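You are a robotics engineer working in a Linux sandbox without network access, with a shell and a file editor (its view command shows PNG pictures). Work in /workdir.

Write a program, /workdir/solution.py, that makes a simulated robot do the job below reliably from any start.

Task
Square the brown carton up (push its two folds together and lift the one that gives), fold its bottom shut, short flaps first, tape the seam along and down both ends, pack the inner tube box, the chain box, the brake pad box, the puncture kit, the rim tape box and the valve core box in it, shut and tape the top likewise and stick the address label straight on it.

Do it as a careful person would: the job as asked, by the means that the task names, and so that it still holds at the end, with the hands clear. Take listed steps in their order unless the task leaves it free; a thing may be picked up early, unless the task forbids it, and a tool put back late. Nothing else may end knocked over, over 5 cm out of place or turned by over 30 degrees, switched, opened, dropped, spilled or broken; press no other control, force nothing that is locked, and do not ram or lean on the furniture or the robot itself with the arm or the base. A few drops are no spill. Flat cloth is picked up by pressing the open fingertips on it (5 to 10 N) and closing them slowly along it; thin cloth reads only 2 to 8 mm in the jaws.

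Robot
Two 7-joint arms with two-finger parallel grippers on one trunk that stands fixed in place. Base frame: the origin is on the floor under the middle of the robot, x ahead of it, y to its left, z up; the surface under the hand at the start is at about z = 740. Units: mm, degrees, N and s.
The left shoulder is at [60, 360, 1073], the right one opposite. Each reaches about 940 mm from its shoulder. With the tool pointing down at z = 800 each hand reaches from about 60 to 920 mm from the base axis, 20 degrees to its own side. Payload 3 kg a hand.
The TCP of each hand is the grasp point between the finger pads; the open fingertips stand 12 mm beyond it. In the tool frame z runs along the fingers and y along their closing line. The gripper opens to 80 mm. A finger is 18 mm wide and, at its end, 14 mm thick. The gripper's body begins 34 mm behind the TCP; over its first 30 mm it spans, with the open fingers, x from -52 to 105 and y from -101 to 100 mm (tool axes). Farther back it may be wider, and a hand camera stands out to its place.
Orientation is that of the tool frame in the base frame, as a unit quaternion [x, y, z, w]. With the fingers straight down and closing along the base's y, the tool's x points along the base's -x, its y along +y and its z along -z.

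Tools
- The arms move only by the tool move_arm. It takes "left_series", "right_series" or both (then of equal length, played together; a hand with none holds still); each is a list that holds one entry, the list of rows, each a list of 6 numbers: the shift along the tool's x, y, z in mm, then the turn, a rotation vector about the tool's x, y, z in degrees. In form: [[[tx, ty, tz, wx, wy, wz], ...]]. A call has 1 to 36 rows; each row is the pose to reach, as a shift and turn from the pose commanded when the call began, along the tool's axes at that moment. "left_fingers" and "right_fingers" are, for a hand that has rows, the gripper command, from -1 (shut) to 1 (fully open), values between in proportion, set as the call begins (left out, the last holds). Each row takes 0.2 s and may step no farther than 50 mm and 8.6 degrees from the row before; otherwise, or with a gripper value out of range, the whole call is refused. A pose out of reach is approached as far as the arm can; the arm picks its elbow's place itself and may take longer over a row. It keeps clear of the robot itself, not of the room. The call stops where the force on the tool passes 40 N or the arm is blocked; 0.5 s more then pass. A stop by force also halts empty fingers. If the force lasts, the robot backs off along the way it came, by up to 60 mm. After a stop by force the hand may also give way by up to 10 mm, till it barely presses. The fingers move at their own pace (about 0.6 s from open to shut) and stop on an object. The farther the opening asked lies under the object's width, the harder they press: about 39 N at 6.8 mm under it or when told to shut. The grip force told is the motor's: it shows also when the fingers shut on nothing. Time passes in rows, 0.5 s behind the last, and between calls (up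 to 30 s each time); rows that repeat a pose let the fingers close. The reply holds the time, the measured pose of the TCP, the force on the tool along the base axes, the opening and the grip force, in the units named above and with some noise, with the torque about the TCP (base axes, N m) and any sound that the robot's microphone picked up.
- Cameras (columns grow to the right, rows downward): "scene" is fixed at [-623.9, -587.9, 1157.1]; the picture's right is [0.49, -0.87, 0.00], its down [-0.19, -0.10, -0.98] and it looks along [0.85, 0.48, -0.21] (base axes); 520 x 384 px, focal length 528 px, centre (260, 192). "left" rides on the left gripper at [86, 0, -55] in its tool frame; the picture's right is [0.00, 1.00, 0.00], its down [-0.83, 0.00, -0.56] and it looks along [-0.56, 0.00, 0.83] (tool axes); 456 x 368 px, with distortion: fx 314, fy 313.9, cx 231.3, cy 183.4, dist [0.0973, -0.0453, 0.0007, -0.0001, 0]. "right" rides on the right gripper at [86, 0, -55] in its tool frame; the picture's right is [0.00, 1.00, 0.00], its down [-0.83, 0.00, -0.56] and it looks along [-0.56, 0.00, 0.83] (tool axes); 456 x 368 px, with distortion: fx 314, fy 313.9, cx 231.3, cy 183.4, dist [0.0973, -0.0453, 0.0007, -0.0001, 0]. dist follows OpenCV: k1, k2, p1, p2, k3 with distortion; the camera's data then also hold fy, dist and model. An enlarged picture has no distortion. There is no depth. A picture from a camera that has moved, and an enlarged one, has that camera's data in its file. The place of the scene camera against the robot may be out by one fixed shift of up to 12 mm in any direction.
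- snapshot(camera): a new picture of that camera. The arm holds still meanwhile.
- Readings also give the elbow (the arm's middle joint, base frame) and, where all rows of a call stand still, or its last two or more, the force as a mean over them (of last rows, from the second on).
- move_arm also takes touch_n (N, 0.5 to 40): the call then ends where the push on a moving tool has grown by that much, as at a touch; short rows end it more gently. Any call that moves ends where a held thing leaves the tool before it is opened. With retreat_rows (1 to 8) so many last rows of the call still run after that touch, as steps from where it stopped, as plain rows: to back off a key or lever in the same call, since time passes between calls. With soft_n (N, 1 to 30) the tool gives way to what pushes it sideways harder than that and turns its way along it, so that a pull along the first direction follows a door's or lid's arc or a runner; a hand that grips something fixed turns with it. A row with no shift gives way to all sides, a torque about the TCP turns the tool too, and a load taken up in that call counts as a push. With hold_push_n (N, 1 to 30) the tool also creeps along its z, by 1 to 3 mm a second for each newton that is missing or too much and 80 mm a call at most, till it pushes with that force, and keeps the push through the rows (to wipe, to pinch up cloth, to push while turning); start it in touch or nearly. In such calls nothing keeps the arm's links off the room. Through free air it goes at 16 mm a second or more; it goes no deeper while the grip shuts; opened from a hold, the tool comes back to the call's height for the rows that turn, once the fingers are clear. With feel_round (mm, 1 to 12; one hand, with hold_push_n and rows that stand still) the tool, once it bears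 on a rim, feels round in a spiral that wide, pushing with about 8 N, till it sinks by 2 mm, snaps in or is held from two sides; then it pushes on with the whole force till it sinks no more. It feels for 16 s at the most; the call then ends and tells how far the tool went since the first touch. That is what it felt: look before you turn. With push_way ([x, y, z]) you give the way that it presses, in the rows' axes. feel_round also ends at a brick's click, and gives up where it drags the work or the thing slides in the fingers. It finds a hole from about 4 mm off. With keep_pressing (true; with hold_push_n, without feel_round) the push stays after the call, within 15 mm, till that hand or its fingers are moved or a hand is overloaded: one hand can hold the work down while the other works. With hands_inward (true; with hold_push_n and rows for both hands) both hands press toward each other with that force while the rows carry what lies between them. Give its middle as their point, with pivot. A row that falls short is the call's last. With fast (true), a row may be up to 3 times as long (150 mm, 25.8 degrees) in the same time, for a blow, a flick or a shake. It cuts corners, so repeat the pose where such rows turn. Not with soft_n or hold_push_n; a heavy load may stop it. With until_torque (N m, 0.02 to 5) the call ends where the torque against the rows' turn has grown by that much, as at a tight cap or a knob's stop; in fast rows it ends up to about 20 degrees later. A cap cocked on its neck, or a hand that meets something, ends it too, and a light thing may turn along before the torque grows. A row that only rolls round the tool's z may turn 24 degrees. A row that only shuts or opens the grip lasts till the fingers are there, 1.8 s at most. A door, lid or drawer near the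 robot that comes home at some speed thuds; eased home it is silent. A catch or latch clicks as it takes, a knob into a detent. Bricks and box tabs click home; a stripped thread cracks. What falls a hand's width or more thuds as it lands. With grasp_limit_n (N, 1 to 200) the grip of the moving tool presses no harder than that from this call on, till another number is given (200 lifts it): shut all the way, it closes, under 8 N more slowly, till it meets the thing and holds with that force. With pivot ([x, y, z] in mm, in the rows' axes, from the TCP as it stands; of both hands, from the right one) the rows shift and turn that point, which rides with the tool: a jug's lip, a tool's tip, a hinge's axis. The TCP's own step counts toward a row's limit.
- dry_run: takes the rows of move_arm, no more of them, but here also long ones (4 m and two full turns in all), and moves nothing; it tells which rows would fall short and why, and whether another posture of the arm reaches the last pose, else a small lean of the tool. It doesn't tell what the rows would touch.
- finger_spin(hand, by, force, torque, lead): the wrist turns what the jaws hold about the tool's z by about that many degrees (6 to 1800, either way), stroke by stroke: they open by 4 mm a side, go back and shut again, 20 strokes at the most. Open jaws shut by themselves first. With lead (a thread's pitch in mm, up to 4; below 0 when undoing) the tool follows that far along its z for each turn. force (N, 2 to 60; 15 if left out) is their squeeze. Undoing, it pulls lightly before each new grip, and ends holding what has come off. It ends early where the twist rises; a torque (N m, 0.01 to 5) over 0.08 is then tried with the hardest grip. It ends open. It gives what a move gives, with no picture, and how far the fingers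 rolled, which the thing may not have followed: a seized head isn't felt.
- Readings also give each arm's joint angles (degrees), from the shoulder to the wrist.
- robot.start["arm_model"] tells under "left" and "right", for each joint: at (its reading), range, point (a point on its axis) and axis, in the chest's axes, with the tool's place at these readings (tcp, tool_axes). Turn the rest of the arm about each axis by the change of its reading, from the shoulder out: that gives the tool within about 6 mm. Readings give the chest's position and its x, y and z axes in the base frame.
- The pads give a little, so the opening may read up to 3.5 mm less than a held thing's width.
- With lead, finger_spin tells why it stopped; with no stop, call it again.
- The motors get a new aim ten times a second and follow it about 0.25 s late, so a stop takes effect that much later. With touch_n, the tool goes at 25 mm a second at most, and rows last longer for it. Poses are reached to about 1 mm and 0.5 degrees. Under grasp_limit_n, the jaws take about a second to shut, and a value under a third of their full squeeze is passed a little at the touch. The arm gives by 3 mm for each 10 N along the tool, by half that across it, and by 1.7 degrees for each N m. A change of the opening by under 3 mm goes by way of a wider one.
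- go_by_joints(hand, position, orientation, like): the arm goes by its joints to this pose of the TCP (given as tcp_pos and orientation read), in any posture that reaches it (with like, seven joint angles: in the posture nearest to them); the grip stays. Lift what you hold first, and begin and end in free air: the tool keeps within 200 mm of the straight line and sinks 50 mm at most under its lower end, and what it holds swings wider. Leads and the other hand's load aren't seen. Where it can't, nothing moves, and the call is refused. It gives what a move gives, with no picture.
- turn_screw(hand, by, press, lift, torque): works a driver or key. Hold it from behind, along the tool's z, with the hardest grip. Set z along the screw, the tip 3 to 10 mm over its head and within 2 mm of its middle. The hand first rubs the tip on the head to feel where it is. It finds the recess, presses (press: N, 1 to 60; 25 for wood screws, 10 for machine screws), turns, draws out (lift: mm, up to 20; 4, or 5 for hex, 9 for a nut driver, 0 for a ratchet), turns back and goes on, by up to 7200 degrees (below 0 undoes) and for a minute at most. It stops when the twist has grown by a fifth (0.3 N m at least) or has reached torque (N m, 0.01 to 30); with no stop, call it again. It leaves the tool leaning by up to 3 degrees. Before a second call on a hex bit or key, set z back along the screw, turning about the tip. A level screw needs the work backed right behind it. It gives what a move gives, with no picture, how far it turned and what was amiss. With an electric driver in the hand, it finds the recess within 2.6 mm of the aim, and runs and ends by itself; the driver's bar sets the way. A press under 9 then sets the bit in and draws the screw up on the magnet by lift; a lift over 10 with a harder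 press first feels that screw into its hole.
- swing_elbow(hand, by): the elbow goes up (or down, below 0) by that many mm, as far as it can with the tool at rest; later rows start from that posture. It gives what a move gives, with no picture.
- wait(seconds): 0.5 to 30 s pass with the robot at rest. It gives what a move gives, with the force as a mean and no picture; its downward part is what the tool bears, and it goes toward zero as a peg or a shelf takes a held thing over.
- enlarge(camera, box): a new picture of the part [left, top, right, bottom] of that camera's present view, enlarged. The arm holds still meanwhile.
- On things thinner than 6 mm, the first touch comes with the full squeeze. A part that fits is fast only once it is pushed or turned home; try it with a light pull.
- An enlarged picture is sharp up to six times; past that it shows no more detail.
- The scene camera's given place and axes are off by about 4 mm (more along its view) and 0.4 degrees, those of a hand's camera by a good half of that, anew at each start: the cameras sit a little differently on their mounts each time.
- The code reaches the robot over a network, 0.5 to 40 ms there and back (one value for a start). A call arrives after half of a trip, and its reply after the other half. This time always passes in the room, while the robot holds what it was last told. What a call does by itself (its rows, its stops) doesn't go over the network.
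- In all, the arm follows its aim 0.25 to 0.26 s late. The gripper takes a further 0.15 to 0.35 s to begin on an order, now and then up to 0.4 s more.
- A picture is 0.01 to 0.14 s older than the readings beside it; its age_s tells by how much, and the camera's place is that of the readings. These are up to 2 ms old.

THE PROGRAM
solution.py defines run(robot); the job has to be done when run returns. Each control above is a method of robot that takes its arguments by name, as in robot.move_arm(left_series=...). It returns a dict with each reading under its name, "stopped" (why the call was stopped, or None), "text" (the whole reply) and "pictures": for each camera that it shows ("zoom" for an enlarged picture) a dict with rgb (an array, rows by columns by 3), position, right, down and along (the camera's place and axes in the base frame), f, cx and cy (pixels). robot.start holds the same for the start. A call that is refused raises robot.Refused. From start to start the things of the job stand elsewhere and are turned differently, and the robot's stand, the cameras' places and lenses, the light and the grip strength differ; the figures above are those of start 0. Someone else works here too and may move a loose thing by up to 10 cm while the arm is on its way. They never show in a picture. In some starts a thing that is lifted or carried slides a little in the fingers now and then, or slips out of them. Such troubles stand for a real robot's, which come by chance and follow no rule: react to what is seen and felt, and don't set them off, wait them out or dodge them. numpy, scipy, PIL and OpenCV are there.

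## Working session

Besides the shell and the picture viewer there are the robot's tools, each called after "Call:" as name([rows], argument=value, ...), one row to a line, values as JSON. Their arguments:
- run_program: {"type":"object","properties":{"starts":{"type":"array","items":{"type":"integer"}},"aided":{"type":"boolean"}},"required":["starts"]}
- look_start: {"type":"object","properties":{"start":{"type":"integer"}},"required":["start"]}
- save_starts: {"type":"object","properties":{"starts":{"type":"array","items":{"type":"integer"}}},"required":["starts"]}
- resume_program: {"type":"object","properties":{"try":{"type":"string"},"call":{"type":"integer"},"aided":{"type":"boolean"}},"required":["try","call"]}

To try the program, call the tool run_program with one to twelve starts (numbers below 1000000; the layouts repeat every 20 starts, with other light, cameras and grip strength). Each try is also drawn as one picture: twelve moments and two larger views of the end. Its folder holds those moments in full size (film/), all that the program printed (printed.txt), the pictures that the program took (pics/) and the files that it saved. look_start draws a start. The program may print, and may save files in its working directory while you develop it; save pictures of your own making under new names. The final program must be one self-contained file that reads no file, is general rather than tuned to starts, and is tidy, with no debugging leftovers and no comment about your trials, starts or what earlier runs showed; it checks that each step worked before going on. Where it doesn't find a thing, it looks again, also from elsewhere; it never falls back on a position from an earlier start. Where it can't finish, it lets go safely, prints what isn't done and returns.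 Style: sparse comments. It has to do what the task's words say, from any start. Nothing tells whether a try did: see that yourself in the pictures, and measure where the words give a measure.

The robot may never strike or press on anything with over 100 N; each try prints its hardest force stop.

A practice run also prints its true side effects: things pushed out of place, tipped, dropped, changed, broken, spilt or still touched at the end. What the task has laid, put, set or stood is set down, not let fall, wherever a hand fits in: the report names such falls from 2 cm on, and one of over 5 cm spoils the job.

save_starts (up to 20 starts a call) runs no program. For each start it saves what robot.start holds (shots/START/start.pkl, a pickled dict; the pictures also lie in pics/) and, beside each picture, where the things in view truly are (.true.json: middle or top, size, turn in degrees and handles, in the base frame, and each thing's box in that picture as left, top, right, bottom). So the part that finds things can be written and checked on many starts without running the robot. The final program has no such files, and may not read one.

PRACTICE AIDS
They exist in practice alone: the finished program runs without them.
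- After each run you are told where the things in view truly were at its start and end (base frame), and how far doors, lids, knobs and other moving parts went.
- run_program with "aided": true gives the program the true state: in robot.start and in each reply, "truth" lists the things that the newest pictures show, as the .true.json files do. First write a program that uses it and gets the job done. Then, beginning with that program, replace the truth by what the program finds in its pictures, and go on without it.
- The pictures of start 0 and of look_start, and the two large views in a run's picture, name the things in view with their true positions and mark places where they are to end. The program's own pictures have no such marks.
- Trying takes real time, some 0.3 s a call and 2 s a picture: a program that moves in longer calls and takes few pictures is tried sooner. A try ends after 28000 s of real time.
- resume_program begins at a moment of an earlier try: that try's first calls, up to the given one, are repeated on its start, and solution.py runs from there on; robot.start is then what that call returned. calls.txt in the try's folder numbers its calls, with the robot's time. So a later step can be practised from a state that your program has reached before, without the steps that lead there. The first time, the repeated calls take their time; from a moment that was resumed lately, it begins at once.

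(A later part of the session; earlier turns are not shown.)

View /workdir/tmp/m.png

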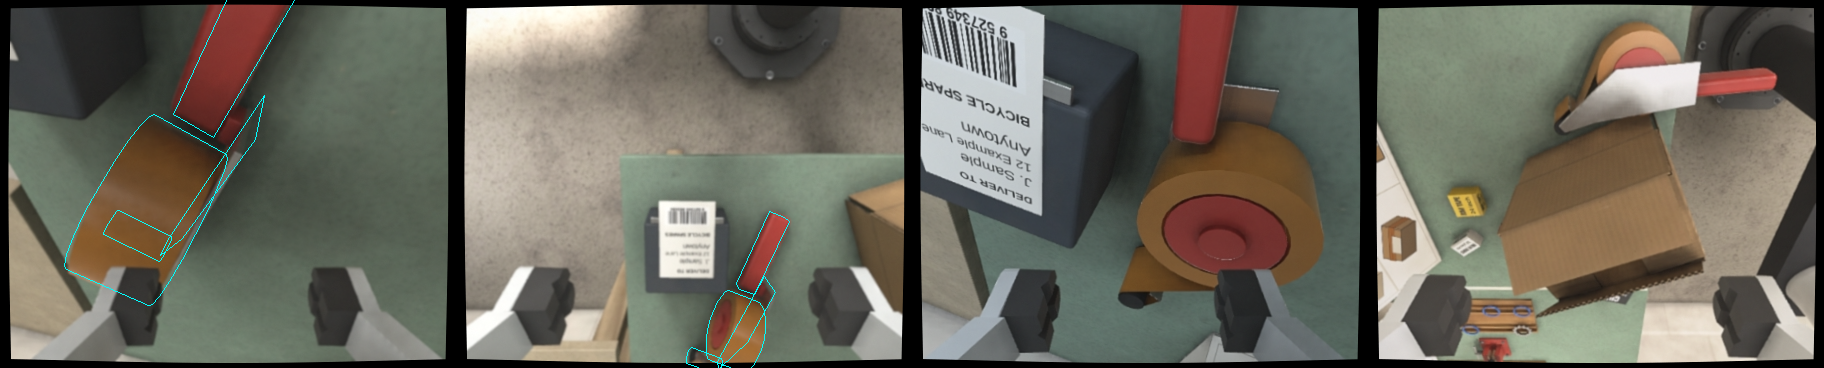

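```bash
cd /workdir; ls; wc -l src/*; cat dev/b.py
```

```text
dev
pics
runs
shots
solution.py
src
start0
tmp
  160 src/a_geom.py
  301 src/b_arm.py
  220 src/c_vision.py
  236 src/d_things.py
  200 src/e_poses.py
  880 src/f_job.py
   12 src/z_run.py
 2009 total
"""b.py [final] [last=N] [v=N] [from=TRY:STEP] [x=file]"""
import sys,glob,base64,pickle
o=dict((a.split('=')+[''])[:2] for a in sys.argv[1:])
src=''.join(open(f).read() for f in sorted(glob.glob('/workdir/src/[a-z]_*.py')))
if 'final' not in o:
    res=''
    if 'from' in o:
        t,i=o['from'].split(':'); d=glob.glob('/workdir/runs/%s*'%t); assert len(d)==1,d
        raw=open('%s/ck%02d.pkl'%(d[0],int(i)),'rb').read(); res=base64.b64encode(raw).decode(); print('try',d[0].split('/')[-1],'call',pickle.loads(raw)['n'])
    src+='\nRESUME=%r\nLAST=%s\nVERBOSE=%s\n'%(res,o.get('last',99),o.get('v',1))+open('/workdir/dev/wrap.py').read()
    if 'x' in o: src+=open(o['x']).read()
open('/workdir/solution.py','w').write(src); compile(src,'s','exec')
```

```bash
cd /workdir; cat src/a_geom.py src/b_arm.py src/z_run.py
```

```text
"""Squares, packs, tapes and labels a carton with two arms, guided by the hand cameras."""
import contextlib
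import functools
import itertools

import cv2
import numpy as np
from scipy.spatial.transform import Rotation

TABLE = 740.0
HANDS = ('left', 'right')
X, Y, Z = np.eye(3)
WRIST = -207 * Z


class Failed(Exception):
    """A step did not work; the text says what went wrong."""


class Short(Failed):
    """An arm does not reach a pose."""


class Unseen(Failed):
    """A thing does not show in any picture."""


class Dropped(Failed):
    """A thing has slipped out of the fingers."""


# ---------------------------------------------------------------- geometry
# A pose is a pair (position, rotation matrix); angles are in degrees.

def vec(*v):
    return np.array(v, float)


def unit(v):
    return v / np.linalg.norm(v)


def sin(a):
    return np.sin(np.radians(a))


def cos(a):
    return np.cos(np.radians(a))


def wrap(a, period=360):
    return (a + period / 2) % period - period / 2


def heading(a):
    return vec(cos(a), sin(a), 0)


def bearing(v):
    return np.degrees(np.arctan2(v[1], v[0]))


def skew(a):
    return np.array([[0, -a[2], a[1]], [a[2], 0, -a[0]], [-a[1], a[0], 0]])


def rot(axis, a):
    k = skew(axis)
    return np.eye(3) + sin(a) * k + (1 - cos(a)) * k @ k


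def angle(R):
    return np.degrees(np.arccos(np.clip((np.trace(R) - 1) / 2, -1, 1)))


def frame(z, x):
    z = unit(z)
    x = unit(x - z * (x @ z))
    return np.column_stack([x, skew(z) @ x, z])


def lean(out, a):
    """Tool pointing down with its camera toward `out` and its wrist leaning that way by `a`."""
    return frame(-Z * cos(a) - out * sin(a), out * cos(a) - Z * sin(a))


def spot(x, y, yaw, z=TABLE):
    return vec(x, y, z), rot(Z, yaw)


def mul(a, b):
    return a[0] + a[1] @ b[0], a[1] @ b[1]


def inv(a):
    return -a[1].T @ a[0], a[1].T


def apply(pose, points):
    return pose[0] + np.asarray(points, float) @ pose[1].T


def shift(pose, d):
    return pose[0] + d, pose[1]


def up(pose, d):
    return shift(pose, d * Z)


def at_height(pose, z):
    return up(pose, z - pose[0][2])


def is_near(a, b, distance, turn):
    return np.linalg.norm(a[0] - b[0]) < distance and angle(a[1].T @ b[1]) < turn


def between(a, b, k, about=(0, 0, 0)):
    """The pose at the share k of the way from a to b; its point `about` goes straight."""
    turn = Rotation.from_matrix(a[1].T @ b[1]).as_rotvec()
    return touch((1 - k) * apply(a, about) + k * apply(b, about), a[1] @ Rotation.from_rotvec(k * turn).as_matrix(), about)


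def paces(a, b, step, turn):
    return int(max(np.linalg.norm(b[0] - a[0]) / step, angle(a[1].T @ b[1]) / turn) + 0.999)


def rows_between(a, b, step, turn):
    n = paces(a, b, step, turn)
    return [between(a, b, (k + 1) / n) for k in range(n)]


def eased(a, b, n=12):
    """Hand poses from a to b that start and end slowly, the wrist going straight."""
    return [between(a, b, (1 - cos(180 * (k + 1) / n)) / 2, WRIST) for k in range(n)]


def touch(p, R, at=(0, 0, 12)):
    """The pose that puts the tool's point `at` on p."""
    return p - R @ vec(*at), R


def rest(R, y0, y1, p, n):
    """The pose in which the fingertips between tool y0 and y1 lie on the plane (p, n), over p."""
    tips = np.array([(x, y, 12) for x in (-9, 9) for y in (y0, y1)]) @ R.T
    mid = tips.mean(0)
    return p - mid + n * (mid @ n - (tips @ n).min()), R


def block(xs, ys, zs):
    return np.array(list(itertools.product(xs, ys, zs)), float)


def disc(x, y, r, zs):
    return np.array([(x + r * cos(a), y + r * sin(a), z) for a in range(0, 360, 15) for z in zs])


DOWN = lean(-X, 0)


# ---------------------------------------------------------------- arms and room

def solid(pose, xs, ys, zs, radius=0):
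    """A box in the frame `pose`, widened in x and y by `radius` with round corners."""
    low, high = np.array([xs, ys, zs], float).T
    return mul(pose, ((low + high) / 2, np.eye(3))), (high - low) / 2, radius


def clearance(points, solids):
    """The least distance from the points to the solids, negative inside, 60 at most."""
    least = 60.0
    for (centre, R), half, radius in solids:
        q = np.abs((points - centre) @ R) - half
        q = q[(q < least + radius).all(1)]
        if len(q):
            flat = np.hypot(*np.maximum(q[:, :2], 0).T) + np.minimum(q[:, :2].max(1), 0) - radius
            d = np.hypot(np.maximum(flat, 0), np.maximum(q[:, 2], 0)) + np.minimum(np.maximum(flat, q[:, 2]), 0)
            least = min(least, d.min())
    return least


def crowding(points, solids, want=15):
    return max(0.0, want - clearance(points, solids)) ** 2 * 45 / want ** 2


def wire(corners, step=11):
    """Points along all lines between the corners."""
    lines = [np.linspace(a, b, int(np.linalg.norm(a - b) / step) + 2) for a, b in itertools.combinations(corners, 2)]
    points = np.vstack(lines)
    return points[np.unique(np.round(points / step), axis=0, return_index=True)[1]]


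HAND_PARTS = (np.vstack([block((-22, 22), (-101, 101), (-34,)), block((-30, 30), (-101, 101), (-64, -98))]),
              block((-52, -30), (-22, 22), (-38, -78)),
              np.vstack([block((x,), (-15, 15), (z,)) for x, z in ((89, -51), (105, -64), (70, -58), (90, -85), (30, -73))]),
              disc(0, 0, 50, (-105, -150, -200))[::2])
HAND_POINTS = np.vstack([*HAND_PARTS, *(wire(part, 14) for part in HAND_PARTS[:3])])


def hand_points(pose, gap):
    fingers = [(x, s * (gap / 2 + y), z) for s in (1, -1) for x in (-9, 0, 9)
               for y, z in ((0, 12), (14, 12), (15, 0), (19, -11), (24, -22))]
    return apply(pose, np.vstack([HAND_POINTS, fingers]))


def choose(options, troubles):
    """Of (cost, option) pairs, the total and option with the least cost plus the sum of troubles(option)."""
    best = np.inf, None
    for cost, option in sorted(options, key=lambda pair: pair[0]):
        if cost >= best[0]:
            break
        for more in troubles(option):
            cost += more
            if cost >= best[0]:
                break
        else:
            best = cost, option
    return best


class Arm:
    """The kinematics of one arm, for many poses at once."""

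    def __init__(self, start, hand):
        model, chest = start['arm_model'][hand], vec(*start['chest position'])
        self.at = vec(*model['at'])
        self.low, self.high = np.array(model['range'], float).T
        self.points = np.array(model['point']) + chest
        self.axes = np.array([unit(vec(*a)) for a in model['axis']])
        tool = np.array(model['tool_axes'], float)
        self.tool = vec(*model['tcp']) + chest, frame(tool[2], tool[0])
        self.shoulder, self.sense = self.points[0], np.sign(self.axes[0][2])

    def forward(self, q):
        R, t, points, axes = np.tile(np.eye(3), (len(q), 1, 1)), np.zeros((len(q), 3)), [], []
        for point, axis, a in zip(self.points, self.axes, (q - self.at).T):
            points.append(R @ point + t)
            axes.append(R @ axis)
            R = R @ rot(axis, a[:, None, None])
            t = points[-1] - R @ point
        return R @ self.tool[0] + t, R @ self.tool[1], np.stack(points, 1), np.stack(axes, 1)

    def leeway(self, pose):
        """The least and the most that the pose may move ahead for the wrist to be at a handy distance from the shoulder."""
        x, y, z = apply(pose, WRIST) - self.shoulder
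        return np.sqrt(np.maximum(vec(330, 770) ** 2 - y ** 2 - z ** 2, 0)) - x

    def split(self, pose):
        """The pose as the arm's bearing, a tilt from the vertical and a twist within the last joint's range."""
        z = pose[1][:, 2]
        towards = bearing(apply(pose, WRIST) - self.shoulder)
        tilt = vec(z[1], -z[0], 0) / np.sinc(np.arccos(np.clip(-z[2], -1, 1)) / np.pi)
        twist = bearing(Rotation.from_rotvec(-tilt).apply(-pose[1][:, 0]))
        middle = towards + 45 * self.sense
        return towards, tilt, middle + wrap(twist - middle)

    def descend(self, poses, seeds, aside=None, steps=22, bend=20):
        """Joint angles for the poses by the least change from the seeds, as the robot itself picks them, and their strain.

        The strain is zero with room to spare; it grows near a joint's end and where the wrist is bent by less than `bend`.
        aside: how far the elbow is to stand to the left of its highest place."""
        q = np.clip(np.array(seeds, float), self.low + 1, self.high - 1)
        goal, turn = np.array([p for p, _ in poses]), np.array([R for _, R in poses])
        for _ in range(steps):
            p, R, points, axes = self.forward(q)
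            error = np.hstack([(goal - p) / 300, Rotation.from_matrix(turn @ R.transpose(0, 2, 1)).as_rotvec()])
            J = np.concatenate([np.cross(axes, p[:, None] - points) / 300, axes], 2)
            miss = 300 * np.linalg.norm(error, axis=1)
            if aside is not None:
                left = np.cross(Z, points[:, 5] - self.shoulder)
                left /= 900 * np.linalg.norm(left, axis=1, keepdims=True)
                J = np.dstack([J, np.cross(axes, points[:, 3:4] - points) @ left[..., None] * (np.arange(7) < 3)[:, None]])
                error = np.column_stack([error, np.divide(aside, 900) - ((points[:, 3] - self.shoulder) * left).sum(1)])
            step = (J @ np.linalg.solve(J.transpose(0, 2, 1) @ J + 1e-3 * np.eye(J.shape[2]), error[..., None]))[..., 0]
            step *= 0.35 / np.maximum(np.abs(step).max(1, keepdims=True), 0.35)
            q = np.clip(q + np.degrees(step), self.low + 1, self.high - 1)
        bent = np.hypot(np.maximum(q[:, 5] * cos(q[:, 4]), 0), q[:, 5] * sin(q[:, 4])) if aside is not None else np.abs(q[:, 5])
        spare = np.column_stack([q - self.low, self.high - q, (q[:, 3] - 35) / 2, 172 - q[:, 3], 10 + (bent - bend) / 2]).min(1)
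        return q, np.maximum(10 - spare, 0) ** 2 / 3 + 8 * np.maximum(miss - 1.5, 0)

    def postures(self, poses, aside=0):
        return self.descend(poses, [(self.sense * b, 0, 0, 120, 0, 60, self.sense * (b - t)) for b, _, t in map(self.split, poses)], aside)

    def solve(self, poses):
        """Joint angles and strain for each pose, with the elbow up where that will do and else swung aside."""
        q, strain = self.postures(poses)
        for aside in (-110, 110):
            hard = np.flatnonzero(strain > 8)
            if len(hard):
                other, more = self.descend([poses[i] for i in hard], q[hard], aside)
                better = more + 8 < strain[hard]
                q[hard[better]], strain[hard[better]] = other[better], more[better] + 8
        return q, strain

    def follow(self, q, poses):
        """The worst strain on the way through the poses, for each of the postures q at the first one."""
        worst = np.zeros(len(q))
        for a, b in zip(poses, poses[1:]):
            for pose in rows_between(a, b, 40, 7):
                before, (q, strain) = q, self.descend([pose] * len(q), q, steps=4, bend=10)
                # A shoulder that has to swing round fast pulls the hand off its path.
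                worst = np.maximum(worst, strain + np.maximum(np.abs(q - before)[:, 0] - 9, 0) ** 2 / 2)
        return worst

    def strain(self, poses):
        return self.solve(poses)[1]


class Robot:
    """Moves the hands along poses in the base frame and takes pictures."""

    def __init__(self, robot):
        self.robot, self.reply = robot, robot.start
        self.arm = {h: Arm(robot.start, h) for h in HANDS}
        self.aim = {h: self.pose(h) for h in HANDS}
        self.above = TABLE + 130
        self.stuck = set()

    def pose(self, hand):
        return vec(*self.reply[hand + '_tcp_pos']), Rotation.from_quat(self.reply[hand + '_orientation']).as_matrix()

    def force(self, hand):
        return vec(*self.reply[hand + '_ft_force'])

    def gap(self, hand):
        return self.reply[hand + '_finger_gap']

    def heard(self, sound):
        return any(sound in line for line in self.reply['text'].splitlines() if line.startswith('heard'))

    def series(self, hand, poses):
        local = [mul(inv(self.aim[hand]), pose) for pose in poses]
        return [[np.r_[p, Rotation.from_matrix(R).as_rotvec(degrees=True)].tolist() for p, R in local]]

    def settle(self, hand):
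        """Takes the hand's aim from where it stands, allowing for how the arm gives under load."""
        (p, R), force = self.pose(hand), self.force(hand)
        self.aim[hand] = p - R @ (R.T @ force * (0.15, 0.15, 0.3)) * (np.linalg.norm(force) > 2), R

    def move(self, left=None, right=None, gaps=None, step=40, turn=7.5, hold=0, **options):
        """Moves the hands together through a pose or a list of poses.

        gaps: the opening of both moving hands, or a dict by hand."""
        ways = {h: w if isinstance(w, list) else [w] for h, w in zip(HANDS, (left, right)) if w is not None}
        if not isinstance(gaps, dict):
            gaps = {} if gaps is None else dict.fromkeys(ways, gaps)
        ways = {h: [self.aim[h]] + ways.get(h, [self.aim[h]]) for h in {**ways, **gaps}}
        rows = {h: [] for h in ways}
        for i in range(max(map(len, ways.values())) - 1):
            legs = {h: (w[min(i, len(w) - 1)], w[min(i + 1, len(w) - 1)]) for h, w in ways.items()}
            n = max(paces(a, b, step, turn) for a, b in legs.values()) or int(i == 0)
            for h, (a, b) in legs.items():
                rows[h] += [between(a, b, (k + 1) / n) for k in range(n)]
        rows = {h: r + r[-1:] * hold for h, r in rows.items()}
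        while any(rows.values()):
            n = min([k for h, r in rows.items() for k, (_, R) in enumerate(r) if angle(self.aim[h][1].T @ R) > 170] + [36])
            call = {h + '_fingers': float(np.clip(gap / 40 - 1, -1, 1)) for h, gap in gaps.items()}
            for h, r in rows.items():
                call[h + '_series'] = self.series(h, r[:n])
                self.aim[h], rows[h] = r[:n][-1], r[n:]
            self.reply = self.robot.move_arm(**call, **options)
            short = [h for h in rows if np.linalg.norm(self.pose(h)[0] - self.aim[h][0]) > 14
                     or angle(self.pose(h)[1].T @ self.aim[h][1]) > 6]
            if self.reply['stopped'] or short:
                for h in HANDS if self.reply['stopped'] else short:
                    self.settle(h)
                if not self.reply['stopped']:
                    self.stuck.update(short)
                    raise Short(f'the {short[0]} hand fell short of a pose')
                if 'touch_n' in options and 'left the tool' not in self.reply['stopped']:
                    return
                self.check()

    def check(self):
        if self.reply['stopped']:
            raise (Dropped if 'left the tool' in self.reply['stopped'] else Failed)(self.reply['stopped'])

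    def go(self, hand, pose, seed=None):
        """Goes to a pose by the joints, into the posture that the arm's model picks or the one nearest to a seed."""
        q = (self.arm[hand].solve([pose]) if seed is None else self.arm[hand].descend([pose], [seed]))[0][0]
        try:
            self.reply = self.robot.go_by_joints(hand=hand, position=pose[0].tolist(), like=q.tolist(),
                                                 orientation=Rotation.from_matrix(pose[1]).as_quat().tolist())
        except self.robot.Refused as refusal:
            raise Short(str(refusal))
        self.settle(hand)
        self.stuck.discard(hand)
        self.check()

    def unwind(self, hand):
        """Undoes the twist that an upper arm gathers over many moves."""
        if abs(self.reply[hand + '_joint angles'][2]) > 20:
            with contextlib.suppress(Short):
                self.go(hand, self.aim[hand])

    def lifted(self, pose, more=0):
        return up(pose, max(0, self.above + more - hand_points(pose, 80)[:, 2].min()))

    def prepare(self, hand, poses):
        """Swings the elbow beforehand, in free air, if the arm would come near its limits on the way through the poses."""
        arm, over = self.arm[hand], self.lifted(self.aim[hand], 30)
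        asides = vec(0, -50, 50, -100, 100, -160, 160)
        present = arm.follow([self.reply[hand + '_joint angles']], [self.aim[hand], *poses])[0] + 50 * (hand in self.stuck)
        if present > 5:
            q = arm.postures([over] * len(asides), asides)[0]
            costs = arm.follow(q, [over, *poses]) + np.abs(asides) / 50 + 3
            if costs.min() < present:
                with contextlib.suppress(Short):
                    self.move(**{hand: over})
                    self.go(hand, over, q[costs.argmin()])

    def routes(self, goals):
        """By hand, poses on the way to its goal that keep every part of it over the level `above`."""
        ways = {}
        for hand, goal in goals.items():
            ends = [np.r_[pose[0], tilt, twist] for pose in (self.aim[hand], goal) for _, tilt, twist in [self.arm[hand].split(pose)]]
            ways[hand] = [self.lifted((v[:3], Rotation.from_rotvec(v[3:6]).as_matrix() @ rot(Z, v[6]) @ DOWN))
                          for v in np.linspace(*ends, 4)]
        if len(ways) == 2 and max(angle(way[0][1].T @ way[-1][1]) for way in ways.values()) > 20:
            # The hands turn only while they are well apart.
            apart = [(apply(a, -70 * Z) - apply(b, -70 * Z)) * (1, 1, 0) for a, b in zip(*ways.values())]
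            push = [unit(d) * max(0, 320 - np.linalg.norm(d)) / 2 for d in apart]
            ways = {hand: [way[0], *(shift(pose, side * d) for pose, d in zip(way, push)), way[-1]]
                    for (hand, way), side in zip(ways.items(), (1, -1))}
        for k in range(1, len(ways[hand]) - 1):
            least, most = np.array([self.arm[hand].leeway(way[k]) for hand, way in ways.items()]).T
            ahead = max(least.max(), min(0, most.min()))
            for way in ways.values():
                way[k] = shift(way[k], ahead * X)
        return ways

    def travel(self, left=None, right=None, gaps=None, then=None):
        """Moves the hands through free air: up, across and down.

        then: by hand, poses that have to be reached afterwards."""
        goals = {hand: goal for hand, goal in zip(HANDS, (left, right)) if goal is not None}
        for hand in goals:
            self.settle(hand)
        if any(np.hypot(*(goal[0] - self.aim[hand][0])[:2]) > 25 or angle(self.aim[hand][1].T @ goal[1]) > 10
               for hand, goal in goals.items()):
            ways = self.routes(goals)
            try:
                self.move(**ways, gaps=gaps, step=48, turn=8.4)
            except Short:
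                for hand, way in ways.items():
                    self.go(hand, up(way[-2], 60), self.arm[hand].solve(way[-1:])[0][0])
                self.move(**{hand: way[-1] for hand, way in ways.items()}, gaps=gaps)
            gaps = None
        for hand, poses in (then or {}).items():
            self.prepare(hand, [goals[hand], *poses])
        if gaps is not None or any(np.linalg.norm(goal[0] - self.aim[hand][0]) > 0.5 for hand, goal in goals.items()):
            self.move(**goals, gaps=gaps)

    def look(self, hand):
        picture = self.robot.snapshot(camera=hand)['pictures'][hand]
        other = HANDS[hand == 'left']
        tool, gap = self.pose(other), self.gap(other)
        hidden = [apply(tool, part * 1.1) for part in (*HAND_PARTS, block((-12, 12), (-gap / 2 - 20, gap / 2 + 20), (-34, 14)))]
        return View(picture, self.pose(hand), self.gap(hand), hidden)



def run(robot):
    job = Job(robot)
    steps = job.steps()
    for done, (name, step) in enumerate(steps):
        try:
            job.attempt(name, step)
        except Failed as trouble:
            print(f'Stopped, because {trouble}. Not done:', '; '.join(name for name, _ in steps[done:]))
            return
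    print('The carton is packed, taped and labelled.')
```

```bash
cd /workdir; cat src/c_vision.py src/d_things.py
```

```text
# ---------------------------------------------------------------- vision

CAMERA_AT = vec(86, 0, -55)
CAMERA_ALONG = unit(vec(-0.5614, 0, 0.8275))
MAT_TINT = vec(-0.12, -0.11)
CARD_TINT = vec(0.31, -0.18)


def camera_pose(target, side, tilt, distance):
    """The hand pose that looks at `target` from the direction `side`, `tilt` off the vertical."""
    along = -Z * cos(tilt) - side * sin(tilt)
    down = Z * -sin(tilt) + side * cos(tilt)
    world = np.column_stack([np.cross(-down, along), -down, along])
    R = world @ np.column_stack([Y, np.cross(CAMERA_ALONG, Y), CAMERA_ALONG]).T
    return target - along * distance - R @ CAMERA_AT, R


def ramp(v, low, high):
    return np.clip((v - low) / (high - low), 0, 1).astype(np.float32)


def fill(shape, outlines):
    mask = np.zeros(shape, np.uint8)
    for points in outlines:
        points = np.round(np.clip(points, -2e4, 2e4) * 16).astype(np.int32)
        cv2.fillConvexPoly(mask, cv2.convexHull(points), 1, shift=4)
    return mask


def sample(image, uv, border=0.0):
    uv = np.clip(uv, -9999, 9999).astype(np.float32)
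    return cv2.remap(image, uv[..., 0], uv[..., 1], cv2.INTER_LINEAR,
                     borderMode=cv2.BORDER_CONSTANT, borderValue=border)


class View:
    """A picture without distortion, with its colours taken relative to the bench mat."""

    def __init__(self, picture, tool, gap, hidden=()):
        self.K = np.array([[picture['f'], 0, picture['cx']],
                           [0, picture.get('fy', picture['f']), picture['cy']], [0, 0, 1]])
        self.eye = vec(*picture['position'])
        self.axes = np.column_stack([picture['right'], picture['down'], picture['along']])
        dist = vec(*picture.get('dist', [0] * 5))
        self.rgb = cv2.undistort(np.ascontiguousarray(picture['rgb']), self.K, dist)
        self.shape = self.rgb.shape[:2]
        fingers = [apply(tool, block((-14, 13), (s * (gap / 2 - 2), s * (gap / 2 + 24)), (-34, 14)))
                   for s in (1, -1)]
        inside = cv2.undistort(np.full(self.shape, 255, np.uint8), self.K, dist) > 250
        self.valid = (inside & (self.mask(fingers + list(hidden)) == 0)).astype(np.float32)

        log = np.log(cv2.GaussianBlur(self.rgb.astype(np.float32), (0, 0), 0.7) + 6)
        tint = log[..., [0, 2]] - log[..., 1:2]
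        light = log.mean(2)
        grey = self.mask([apply(tool, block((-4, 8), (s * (gap / 2 + 4), s * (gap / 2 + 12)), (-25, 6)))
                          for s in (1, -1)])
        mat = np.median(tint[grey > 0], 0) + MAT_TINT
        for radius in (0.09, 0.07, 0.05, 0.05):
            is_mat = (np.linalg.norm(tint - mat, axis=2) < radius) & (self.valid > 0)
            if is_mat.sum() > 2000:
                mat = np.median(tint[is_mat], 0)
        tint[np.median(self.rgb, 2) > 247] = mat - MAT_TINT
        self.red, self.blue = np.moveaxis((tint - mat).astype(np.float32), 2, 0)
        light -= np.median(light[is_mat] if is_mat.any() else light)
        weight = is_mat.astype(np.float32)
        self.light = light - cv2.blur(light * weight, (91, 91)) / (cv2.blur(weight, (91, 91)) + 0.02)

    def project(self, points):
        q = (points - self.eye) @ self.axes
        return q[..., :2] / np.maximum(q[..., 2:], 5) * self.K.diagonal()[:2] + self.K[:2, 2]

    def mask(self, parts):
        return fill(self.shape, [self.project(p) for p in parts
                                 if ((p - self.eye) @ self.axes[:, 2]).min() > 5])

    def onto(self, points, z):
        """Where the rays through these points meet the level z."""
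        d = points - self.eye
        return self.eye + d * (z - self.eye[2]) / np.minimum(d[..., 2:], -1)

    def values(self, image, points):
        """The image's values at those of the points that are in sight."""
        uv = self.project(np.asarray(points, float))[None]
        return sample(image, uv)[sample(self.valid, uv) > 0.99]

    def hues(self):
        r, b = self.red, self.blue
        return {'blue': ramp(b - r, 0.1, 0.25) * ramp(b, 0.1, 0.2),
                'red': ramp(r + b, 0.3, 0.45) * ramp(r - b, 0.15, 0.3),
                'green': ramp(-r, 0.05, 0.12) * ramp(-b, 0.03, 0.08),
                'yellow': ramp(-b - r, 0.1, 0.25) * ramp(r, 0.05, 0.12)}

    def card(self):
        along = (self.red * CARD_TINT[0] + self.blue * CARD_TINT[1]) / (CARD_TINT @ CARD_TINT)
        across = np.abs(self.red * CARD_TINT[1] - self.blue * CARD_TINT[0]) / np.linalg.norm(CARD_TINT)
        return ramp(along, 0.25, 0.8) * ramp(across / np.maximum(along, 1), 0.22, 0.14)

    def thing(self):
        return np.maximum(ramp(np.hypot(self.red, self.blue), 0.05, 0.13), ramp(self.light, 0.25, 0.4))

    def grey(self):
        return ramp(np.hypot(self.red + MAT_TINT[0], self.blue + MAT_TINT[1]), 0.13, 0.07)

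    def white(self):
        return self.grey * ramp(self.light, 0.15, 0.4)


def search(view, score, model, guess, yaws, radius, ring=14, count=1):
    """The best places (contrast, x, y, yaw) for the outline of model((x, y, yaw)) near a guess."""
    parts = model((*guess, yaws[0]))
    z = np.mean([p[:, 2].mean() for p in parts])
    extent = min(np.linalg.norm(view.onto(np.vstack(parts), z)[:, :2] - guess, axis=1).max(), 500)
    step = np.clip(extent / 25, 3.5, 8)
    half = int((extent + 2 * ring) / step)
    n = half + int(radius / step)
    a, b = np.meshgrid(*[np.arange(-n, n + 1) * step] * 2)
    uv = view.project(np.dstack([a + guess[0], b + guess[1], np.full_like(a, z)]))
    plan = sample((score - 0.5) * view.valid, uv)
    kernel = cv2.getStructuringElement(cv2.MORPH_ELLIPSE, (2 * round(ring / step) + 1,) * 2)
    maps = []
    for yaw in yaws:
        outlines = [(view.onto(p, z)[:, :2] - guess) / step + half for p in model((*guess, yaw))]
        inner = fill((2 * half + 1,) * 2, outlines).astype(np.float32)
        outer = cv2.dilate(inner, kernel) - inner
        maps.append(cv2.matchTemplate(plan, inner / inner.sum() - outer / outer.sum(), cv2.TM_CCORR))
    best, which = np.max(maps, 0), np.argmax(maps, 0)
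    found = []
    for _ in range(count):
        i, j = np.unravel_index(best.argmax(), best.shape)
        found.append((best[i, j], guess[0] + (j - n + half) * step, guess[1] + (i - n + half) * step,
                      yaws[which[i, j]]))
        best[max(i - 11, 0):i + 12, max(j - 11, 0):j + 12] = -1
    return found


def outline_points(view, parts):
    """Points on the outline of convex parts, as (corner, next corner, share, pixel, outward normal)."""
    uv = view.project(np.vstack(parts))
    first, second, share, start = [], [], [], 0
    for part in parts:
        hull = start + cv2.convexHull(uv[start:start + len(part)].astype(np.float32), returnPoints=False).ravel()
        for a, b in zip(hull, np.roll(hull, -1)):
            n = int(min(np.linalg.norm(uv[b] - uv[a]) / 4 + 0.3, 150))
            first += [a] * n
            second += [b] * n
            share += [(k + 0.5) / n for k in range(n)]
        start += len(part)
    first, second, share = np.array(first, int), np.array(second, int), np.array(share)[:, None]
    edge = uv[second] - uv[first]
    normal = edge[:, ::-1] * (1, -1) / np.linalg.norm(edge, axis=1, keepdims=True)
    pixel = uv[first] + share * edge
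    covered = view.mask(parts).astype(np.float32)
    keep = np.ones(len(pixel), bool)
    for d in (-3, 2, 5) if len(pixel) else ():
        probe = (pixel + d * normal)[None]
        keep &= (sample(view.valid, probe)[0] > 0.99) & ((d < 0) | (sample(covered, probe)[0] < 0.5))
    return first[keep], second[keep], share[keep], pixel[keep], normal[keep]


def fit(sights, guess, spread, reaches=(14, 10, 7, 5, 4, 3, 3)):
    """Moves the outline of model(p) onto the score's edges, for each (view, score, model) in sights.

    Returns p and the share of the visible outline that lies on an edge.
    The outline may swell evenly, by blur and, from close by, by an error in the camera's place."""
    p, swell = np.array(guess, float), 0
    distance = min(np.linalg.norm(view.eye - model(p)[0].mean(0)) for view, _, model in sights)
    prior = 1 / np.square([*spread, max(0.7, (300 / distance) ** 2 / 2)])
    nudges = np.diag(np.minimum(spread, 5) / 5)
    for reach in reaches:
        offsets = np.arange(-reach - 2.75, reach + 3, 0.5)
        where = offsets[6:-5] - 0.25
        shapes, J, gaps, strength = {}, [], [], []
        for view, score, model in sights:
            if model not in shapes:
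                shapes[model] = model(p), np.array([np.vstack(model(p + e)) for e in nudges])
            parts, nudged = shapes[model]
            first, second, share, pixel, normal = outline_points(view, parts)
            if not len(pixel):
                continue
            line = pixel[:, None] + (offsets[:, None] + swell) * normal[:, None]
            total = np.pad(np.cumsum(sample(score, line), 1), ((0, 0), (1, 0)))
            drop = (2 * total[:, 6:-6] - total[:, :-12] - total[:, 12:]) / 6
            drop *= sample(view.valid, line)[:, 11:] > 0.99
            k = np.argmax(drop * (1 - 0.35 * (where / reach) ** 2), 1)
            gaps.append(where[k])
            strength.append(drop[np.arange(len(k)), k])
            moved = (view.project(nudged) - view.project(np.vstack(parts))) / nudges.diagonal()[:, None, None]
            J.append(((moved[:, first] * (1 - share) + moved[:, second] * share) * normal).sum(2).T)
        if not J:
            return p, 0.0
        gaps, strength = np.concatenate(gaps), np.concatenate(strength)
        J = np.column_stack([np.vstack(J), np.ones(len(gaps))])
        move, pull = np.zeros(len(prior)), prior * np.append(guess - p, 0.7 - swell)
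        for scale in (reach, reach / 2, reach / 3):
            w = 0.2 * ramp(strength, 0.2, 0.5) / (1 + ((gaps - J @ move) / scale) ** 2) ** 2
            move = np.linalg.solve(J.T @ (J * w[:, None]) + np.diag(prior), J.T @ (w * gaps) + pull)
        p, swell = p + move[:-1], swell + move[-1]
    return p, np.sum((np.abs(gaps - J @ move) < 2.5) & (strength > 0.3)) / max(len(gaps), 25)


def find(views, scorer, model, yaws, near=None, radius=330, ring=14, count=1):
    """Candidates (merit, (x, y, yaw)) for a rigid thing, near a place or anywhere in the views."""
    sights = [(view, scorer(view), model) for view in views]
    rough = []
    for view, score, _ in sights:
        guess = view.onto(view.eye + view.axes[:, 2], TABLE)[:2] if near is None else vec(*near[:2])
        rough += [(*hit, view, score) for hit in search(view, score, model, guess, yaws, radius, ring, count)]
    found = []
    for _, x, y, _, view, score in sorted(rough, key=lambda hit: -hit[0])[:2 * count + 1]:
        contrast, *p = search(view, score, model, vec(x, y), yaws, 30, ring)[0]
        p, share = fit(sights, p, (15, 15, 10), (8, 6, 4, 3, 3))
        found.append((share * min(1, contrast / 0.55), p))
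    return sorted(found, key=lambda hit: -hit[0])


# ---------------------------------------------------------------- the things of the job

GOODS = {  # size (long, wide, high) and hue, in the order of packing
    'puncture kit': ((75, 40, 22), 'green'),
    'rim tape box': ((50, 50, 24), 'yellow'),
    'valve core box': ((50, 34, 24), None),
    'brake pad box': ((78, 36, 30), 'red'),
    'inner tube box': ((115, 50, 42), 'blue'),
    'chain box': ((95, 55, 28), None),
}
LABEL_Z = TABLE + 75
RIM_BOTTOM_UP, RIM_UPRIGHT, LID = 177, 101, 104.5
HINGE = {'long': (Y, 75, 0, 76, 3.5), 'short': (X, 110, -4, 72, 1)}  # outward, offset, drop, length, face


def rigid(*parts, z=TABLE):
    return lambda p: [apply(spot(*p[:3], z), part) for part in parts]


# The flat carton's origin is the middle of its lower long wall; x runs toward the top flaps.
flat_model = rigid(np.vstack([block((-127, 127), (-259,), (4, 12)), block((-127, 127), (-42,), (12,))]),
                   block((-127, 127), (-108, 108), (0, 3.5)),
                   np.vstack([block((-122, 122), (108,), (3, 7)), block((-122, 122), (-40,), (12,))]))
# The gun's origin is its roller; x runs from the handle toward it, and z from the side plate to the hub.
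GUN_HANDLE, GUN_HUB = block((-294, -163), (19.5, 41), (-13, 13)), disc(-105, 57, 37, (24,))
GUN_ROLL, GUN_ROLLER = disc(-105, 57, 52.5, (-26, 24)), disc(0, 0, 13, (-30, 28))
GUN_PLATE = np.array([(x, y, -28) for x, y in ((-190, 15), (-190, 70), (-95, 60), (0, 10), (0, -10))], float)
GUN_HEAD = np.vstack([GUN_ROLL, GUN_ROLLER])
GUN_RESTS = (0, 0), (-6, 90), (0, 180)  # pitch and roll: on its plate, on its belly and on its hub
LABEL = block((-57, 57), (-38, 38), (0,))
leaflet_model = rigid(np.vstack([block((0,), (-210, 210), (0,)), block((80,), (-210, 210), (110,))]))


def gun_pose(p):
    """For p = (x, y, yaw, pitch, roll), with the head on the bench."""
    R = rot(Z, p[2]) @ rot(Y, p[3]) @ rot(X, p[4])
    return vec(*p[:2], TABLE - (GUN_HEAD @ R[2]).min()), R


def gun_model(p, parts=(GUN_HANDLE, GUN_HUB)):
    return [apply(gun_pose(p), part) for part in parts]


def box_model(size):
    return rigid(block((-size[0] / 2, size[0] / 2), (-size[1] / 2, size[1] / 2), (0, size[2])))


def box_score(hue):
    def score(view):
        other = [v for name, v in view.hues.items() if name != hue] + [view.card * (hue not in ('yellow', 'red'))]
        return view.thing * (1 - cv2.medianBlur(np.max(other, 0), 5))
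    return score


def red_score(view):
    return view.hues['red']


def flap_frame(kind, side, rim, a):
    """Hinge point, outward, along the flap and out of its outer face, for a flap folded inward by a."""
    axis, offset, drop = HINGE[kind][:3]
    out = side * axis
    return out * offset + (rim + drop) * Z, out, Z * cos(a) - out * sin(a), out * cos(a) + Z * sin(a)


FLAPS = (('short', 1), ('short', -1), ('long', 1), ('long', -1))


def carton_model(rim):
    """The standing carton for p = (x, y, yaw, shear, the four angles of its upper FLAPS); x runs along the seam."""
    def model(p):
        parts = [block((-113.5, 113.5), (-78.5, 78.5), (1, rim - 1))]
        for (kind, side), a in zip(FLAPS, p[4:]):
            hinge, out, along, face = flap_frame(kind, side, rim, a)
            half = 108 if kind == 'long' else 73
            parts.append(hinge + block((-half, half), (0, HINGE[kind][3]), (0, 3.5)) @ [skew(Z) @ out, along, face])
        shear = np.array([[1, 0, 0], [sin(p[3]), 1, 0], [0, 0, 1]])
        return [apply(spot(*p[:3]), part @ shear) for part in parts]
    return model


def tube_model(p):
    """The squared carton lying on its long wall, for p = (x, y, yaw, shear)."""
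    ends = [(s * 113.5 + z * sin(p[3]), z * cos(p[3])) for s in (1, -1) for z in (0, 157)]
    return [apply(spot(*p[:3]), [(x, y, z) for x in (-125, 125) for y, z in ends])]


def find_box(views, name, free, near=None, tumbled=False):
    """A box on the bench as (x, y, yaw, long, wide, high), among the places that `free` accepts, or None."""
    (a, b, c), hue = GOODS[name]
    best = 0.6, None
    for bias, size in ((1, (a, b, c)), (0.93, (a, c, b)), (0.87, (b, c, a)))[:3 if tumbled else 1]:
        model = box_model(size)
        for merit, p in find(views, box_score(hue), model, np.arange(0, 180, 12.), near, 330 if near is None else 240, 9, 3):
            if hue:
                inside = [(v.hues[hue], v.mask(model(p)) * v.valid > 0) for v in views]
                merit *= 0.72 + 0.28 * ramp(max(h[m].sum() / max(m.sum(), 300) for h, m in inside), 0, 0.3)
            if merit * bias > best[0] and free(p):
                best = merit * bias, vec(*p, *size)
    return best[1]


def find_flat(views, near=None):
    """The place of the flat carton; the slit between its upper flaps tells the two ends apart."""
    merit, p = find(views, lambda v: v.card, flat_model, np.arange(0, 180, 6.), near)[0]
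    turned = vec(*apply(spot(*p), (0, -150, 0))[:2], p[2] - 180)

    def slit(q):
        lines = [[v.values(v.light, apply(spot(*q), block((-110, -90, -70, 70, 90, 110), (y,), (12,))))
                  for y in range(-47, -32)] for v in views]
        return min([np.ptp([np.mean(s) for s in line]) * -1 for line in lines if min(map(len, line)) > 2] + [0])
    p, share = fit([(v, v.card, flat_model) for v in views], min(p, turned, key=slit), (9, 9, 5), (6, 4, 3))
    return p if min(merit, share) > 0.45 else None


def find_sheared(views, model, near):
    """The place and shear at which the model of a carton with yielding corners matches best."""
    merit = 0
    for shear in (0, 12, -12, 24, -24):
        more, q = find(views, lambda v: v.card, lambda q: model((*q, shear)), near[2] + np.arange(-24, 25, 6.), near, 130)[0]
        if more > merit + 0.1 or not shear:
            merit, p = more, vec(*q, shear)
        if merit > 0.7:
            break
    return p


def find_tube(views, near):
    """The place and shear of the squared carton lying on its side, or None."""
    p, share = fit([(v, v.card, tube_model) for v in views], find_sheared(views, tube_model, near), (15, 15, 10, 15))
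    return p if share > 0.5 else None


def find_carton(views, rim, near, flaps):
    """The standing carton's p for carton_model, or None; a flap that does not show keeps its given angle."""
    model = carton_model(rim)
    p = vec(*find_sheared(views, lambda q: model((*q, *flaps)), near), *flaps)
    sights = [(v, v.card, model) for v in views]
    gains = [(v, (v.card - 0.5) * v.valid) for v in views]

    def cover(q):
        return sum(gain[v.mask(model(q)) > 0].sum() for v, gain in gains)

    def refine(q):
        for _ in range(2):
            for k, expected in enumerate(flaps, 4):
                trials = [np.r_[q[:k], a, q[k + 1:]] for a in (expected, *range(-90, 91, 9))]
                q = max(trials, key=lambda trial: cover(trial) - 3 * abs(trial[k] - expected))
            q, share = fit(sights, q, (15, 15, 10, 4, 10, 10, 10, 10), (10, 7, 5, 4, 3, 3))
        return q, share
    guesses = [p] if np.linalg.norm(p[:2] - near[:2]) < 8 else [p, vec(*near, 0, *flaps)]
    p, share = max(map(refine, guesses), key=lambda pair: cover(pair[0]))
    return p if share > 0.5 else None


def find_gun(views, near=None):
    """The gun's p for gun_pose, or None; it is taken to lie flat unless leaning matches clearly better."""
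    def match(tilt):
        merit, p = find(views, red_score, lambda q: gun_model((*q, tilt, -tilt)), np.arange(-180, 180, 6.), near, 400 if near is None else 260)[0]
        return merit, vec(*p, tilt, -tilt)
    merit, p = match(0)
    if merit < 0.8 and near is not None:
        sights = [(v, red_score(v), gun_model) for v in views]
        q, share = max((fit(sights, match(tilt)[1], (20, 20, 10, 10, 10), (24, 16, 10, 7, 5, 4, 3, 3)) for tilt in (8, 16, 24)), key=lambda pair: pair[1])
        if share > max(merit + 0.1, 0.6) and np.hypot(*q[3:]) > 5:
            return q
    return p if merit > 0.5 else None


def find_dropped_gun(views, near):
    """The gun's p for gun_pose in whichever way it has come to rest, or None."""
    def handle(p):
        return gun_model((*p, *rest), [GUN_HANDLE])

    def whole(p):
        return gun_model((*p, *rest), [GUN_HANDLE, GUN_ROLL, GUN_ROLLER, GUN_PLATE])
    sights = [sight for v in views for sight in ((v, red_score(v), handle), (v, v.thing, whole))]
    best = 0.35, None
    for rest, yaws in itertools.product(GUN_RESTS, np.arange(-180, 180, 6.).reshape(3, -1)):
        merit, p = find(views, red_score, handle, yaws, near, 450)[0]
        if merit > 0.4:
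            p, share = fit(sights, p, (15, 15, 10))
            if share > best[0]:
                best = share, vec(*p, *rest)
    return best[1]


def handle_edge(view, tool):
    """A point, in the tool's frame, on the upper edge of the held gun's handle; its width tells its distance."""
    points, middle = [], int(view.K[0, 2])
    for row in range(170, 231, 5):
        red = view.hues['red'][row] > 0.5
        a, b = middle - np.argmin(red[middle::-1]), middle + np.argmin(red[middle:])
        ray = view.axes @ np.linalg.solve(view.K, ((a + b) / 2, row, 1))
        points.append(view.eye + ray * view.K[0, 0] * 22 / max(b - a - 1, 1))
    return apply(inv(tool), np.median(points, 0))


def find_label(views, near=None, z=LABEL_Z):
    radius = 330 if near is None else 100
    merit, p = find(views, lambda v: v.white, rigid(LABEL, z=z), np.arange(-90, 90, 8.), near, radius, count=2)[0]
    return vec(*p[:2], wrap(p[2], 180)) if merit > 0.6 else None


def find_leaflet(views, near):
    """The place of the foot of the slanting leaflet behind the work, or None."""
    hits = [search(v, (v.thing + v.grey) / 2, leaflet_model, near, np.arange(-25, 26, 5.), 200, 25)[0] for v in views]
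    fits = [fit([(v, v.thing, leaflet_model) for v in views], (x, y, yaw + turn), (40, 60, 10), (24, 18, 12, 8, 5))
            for contrast, x, y, yaw in sorted(hits)[-3:] for turn in (-7, 0, 7) if contrast > 0.15]
    p, share = max(fits, key=lambda pair: pair[1], default=(None, 0))
    return p if share > 0.3 else None


def find_edge(views):
    """How far ahead the bench begins."""
    xs, begins = np.arange(100., 600, 2), []
    for view in views:
        mat = (1 - view.thing) * view.valid
        for y in view.eye[1] + np.arange(-150, 151, 30):
            line = sample(mat, view.project(block(xs, (y,), (TABLE,)))[None])[0] > 0.7
            runs = np.flatnonzero(np.convolve(line, np.ones(8), 'valid') == 8)
            begins += list(xs[runs[:1]])
    return np.percentile(begins, 20)


def tape_contrast(views, carton, rim):
    """How much more orange than the card the middle is, at the worst place on the seam and the two ends."""
    def contrast(view, xs, zs):
        parts = [view.values(view.red - view.blue, apply(carton, block(xs, ys, zs)))
                 for ys in ((7, 10), (-7, -10), (-50, -42, 42, 50))]
        plus, minus, card = (np.median(part) if len(part) else np.inf for part in parts)
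        return min(plus, minus) - card if max(plus, minus) < np.inf else 0
    tops = [max(contrast(view, (x - 4, x, x + 4), (rim + 3.5,)) for view in views) for x in range(-90, 91, 30)]
    ends = [contrast(view, (side * 113.5,), rim - vec(25, 28, 31)) for view, side in zip(views, (1, -1))]
    return min(tops + ends)
```

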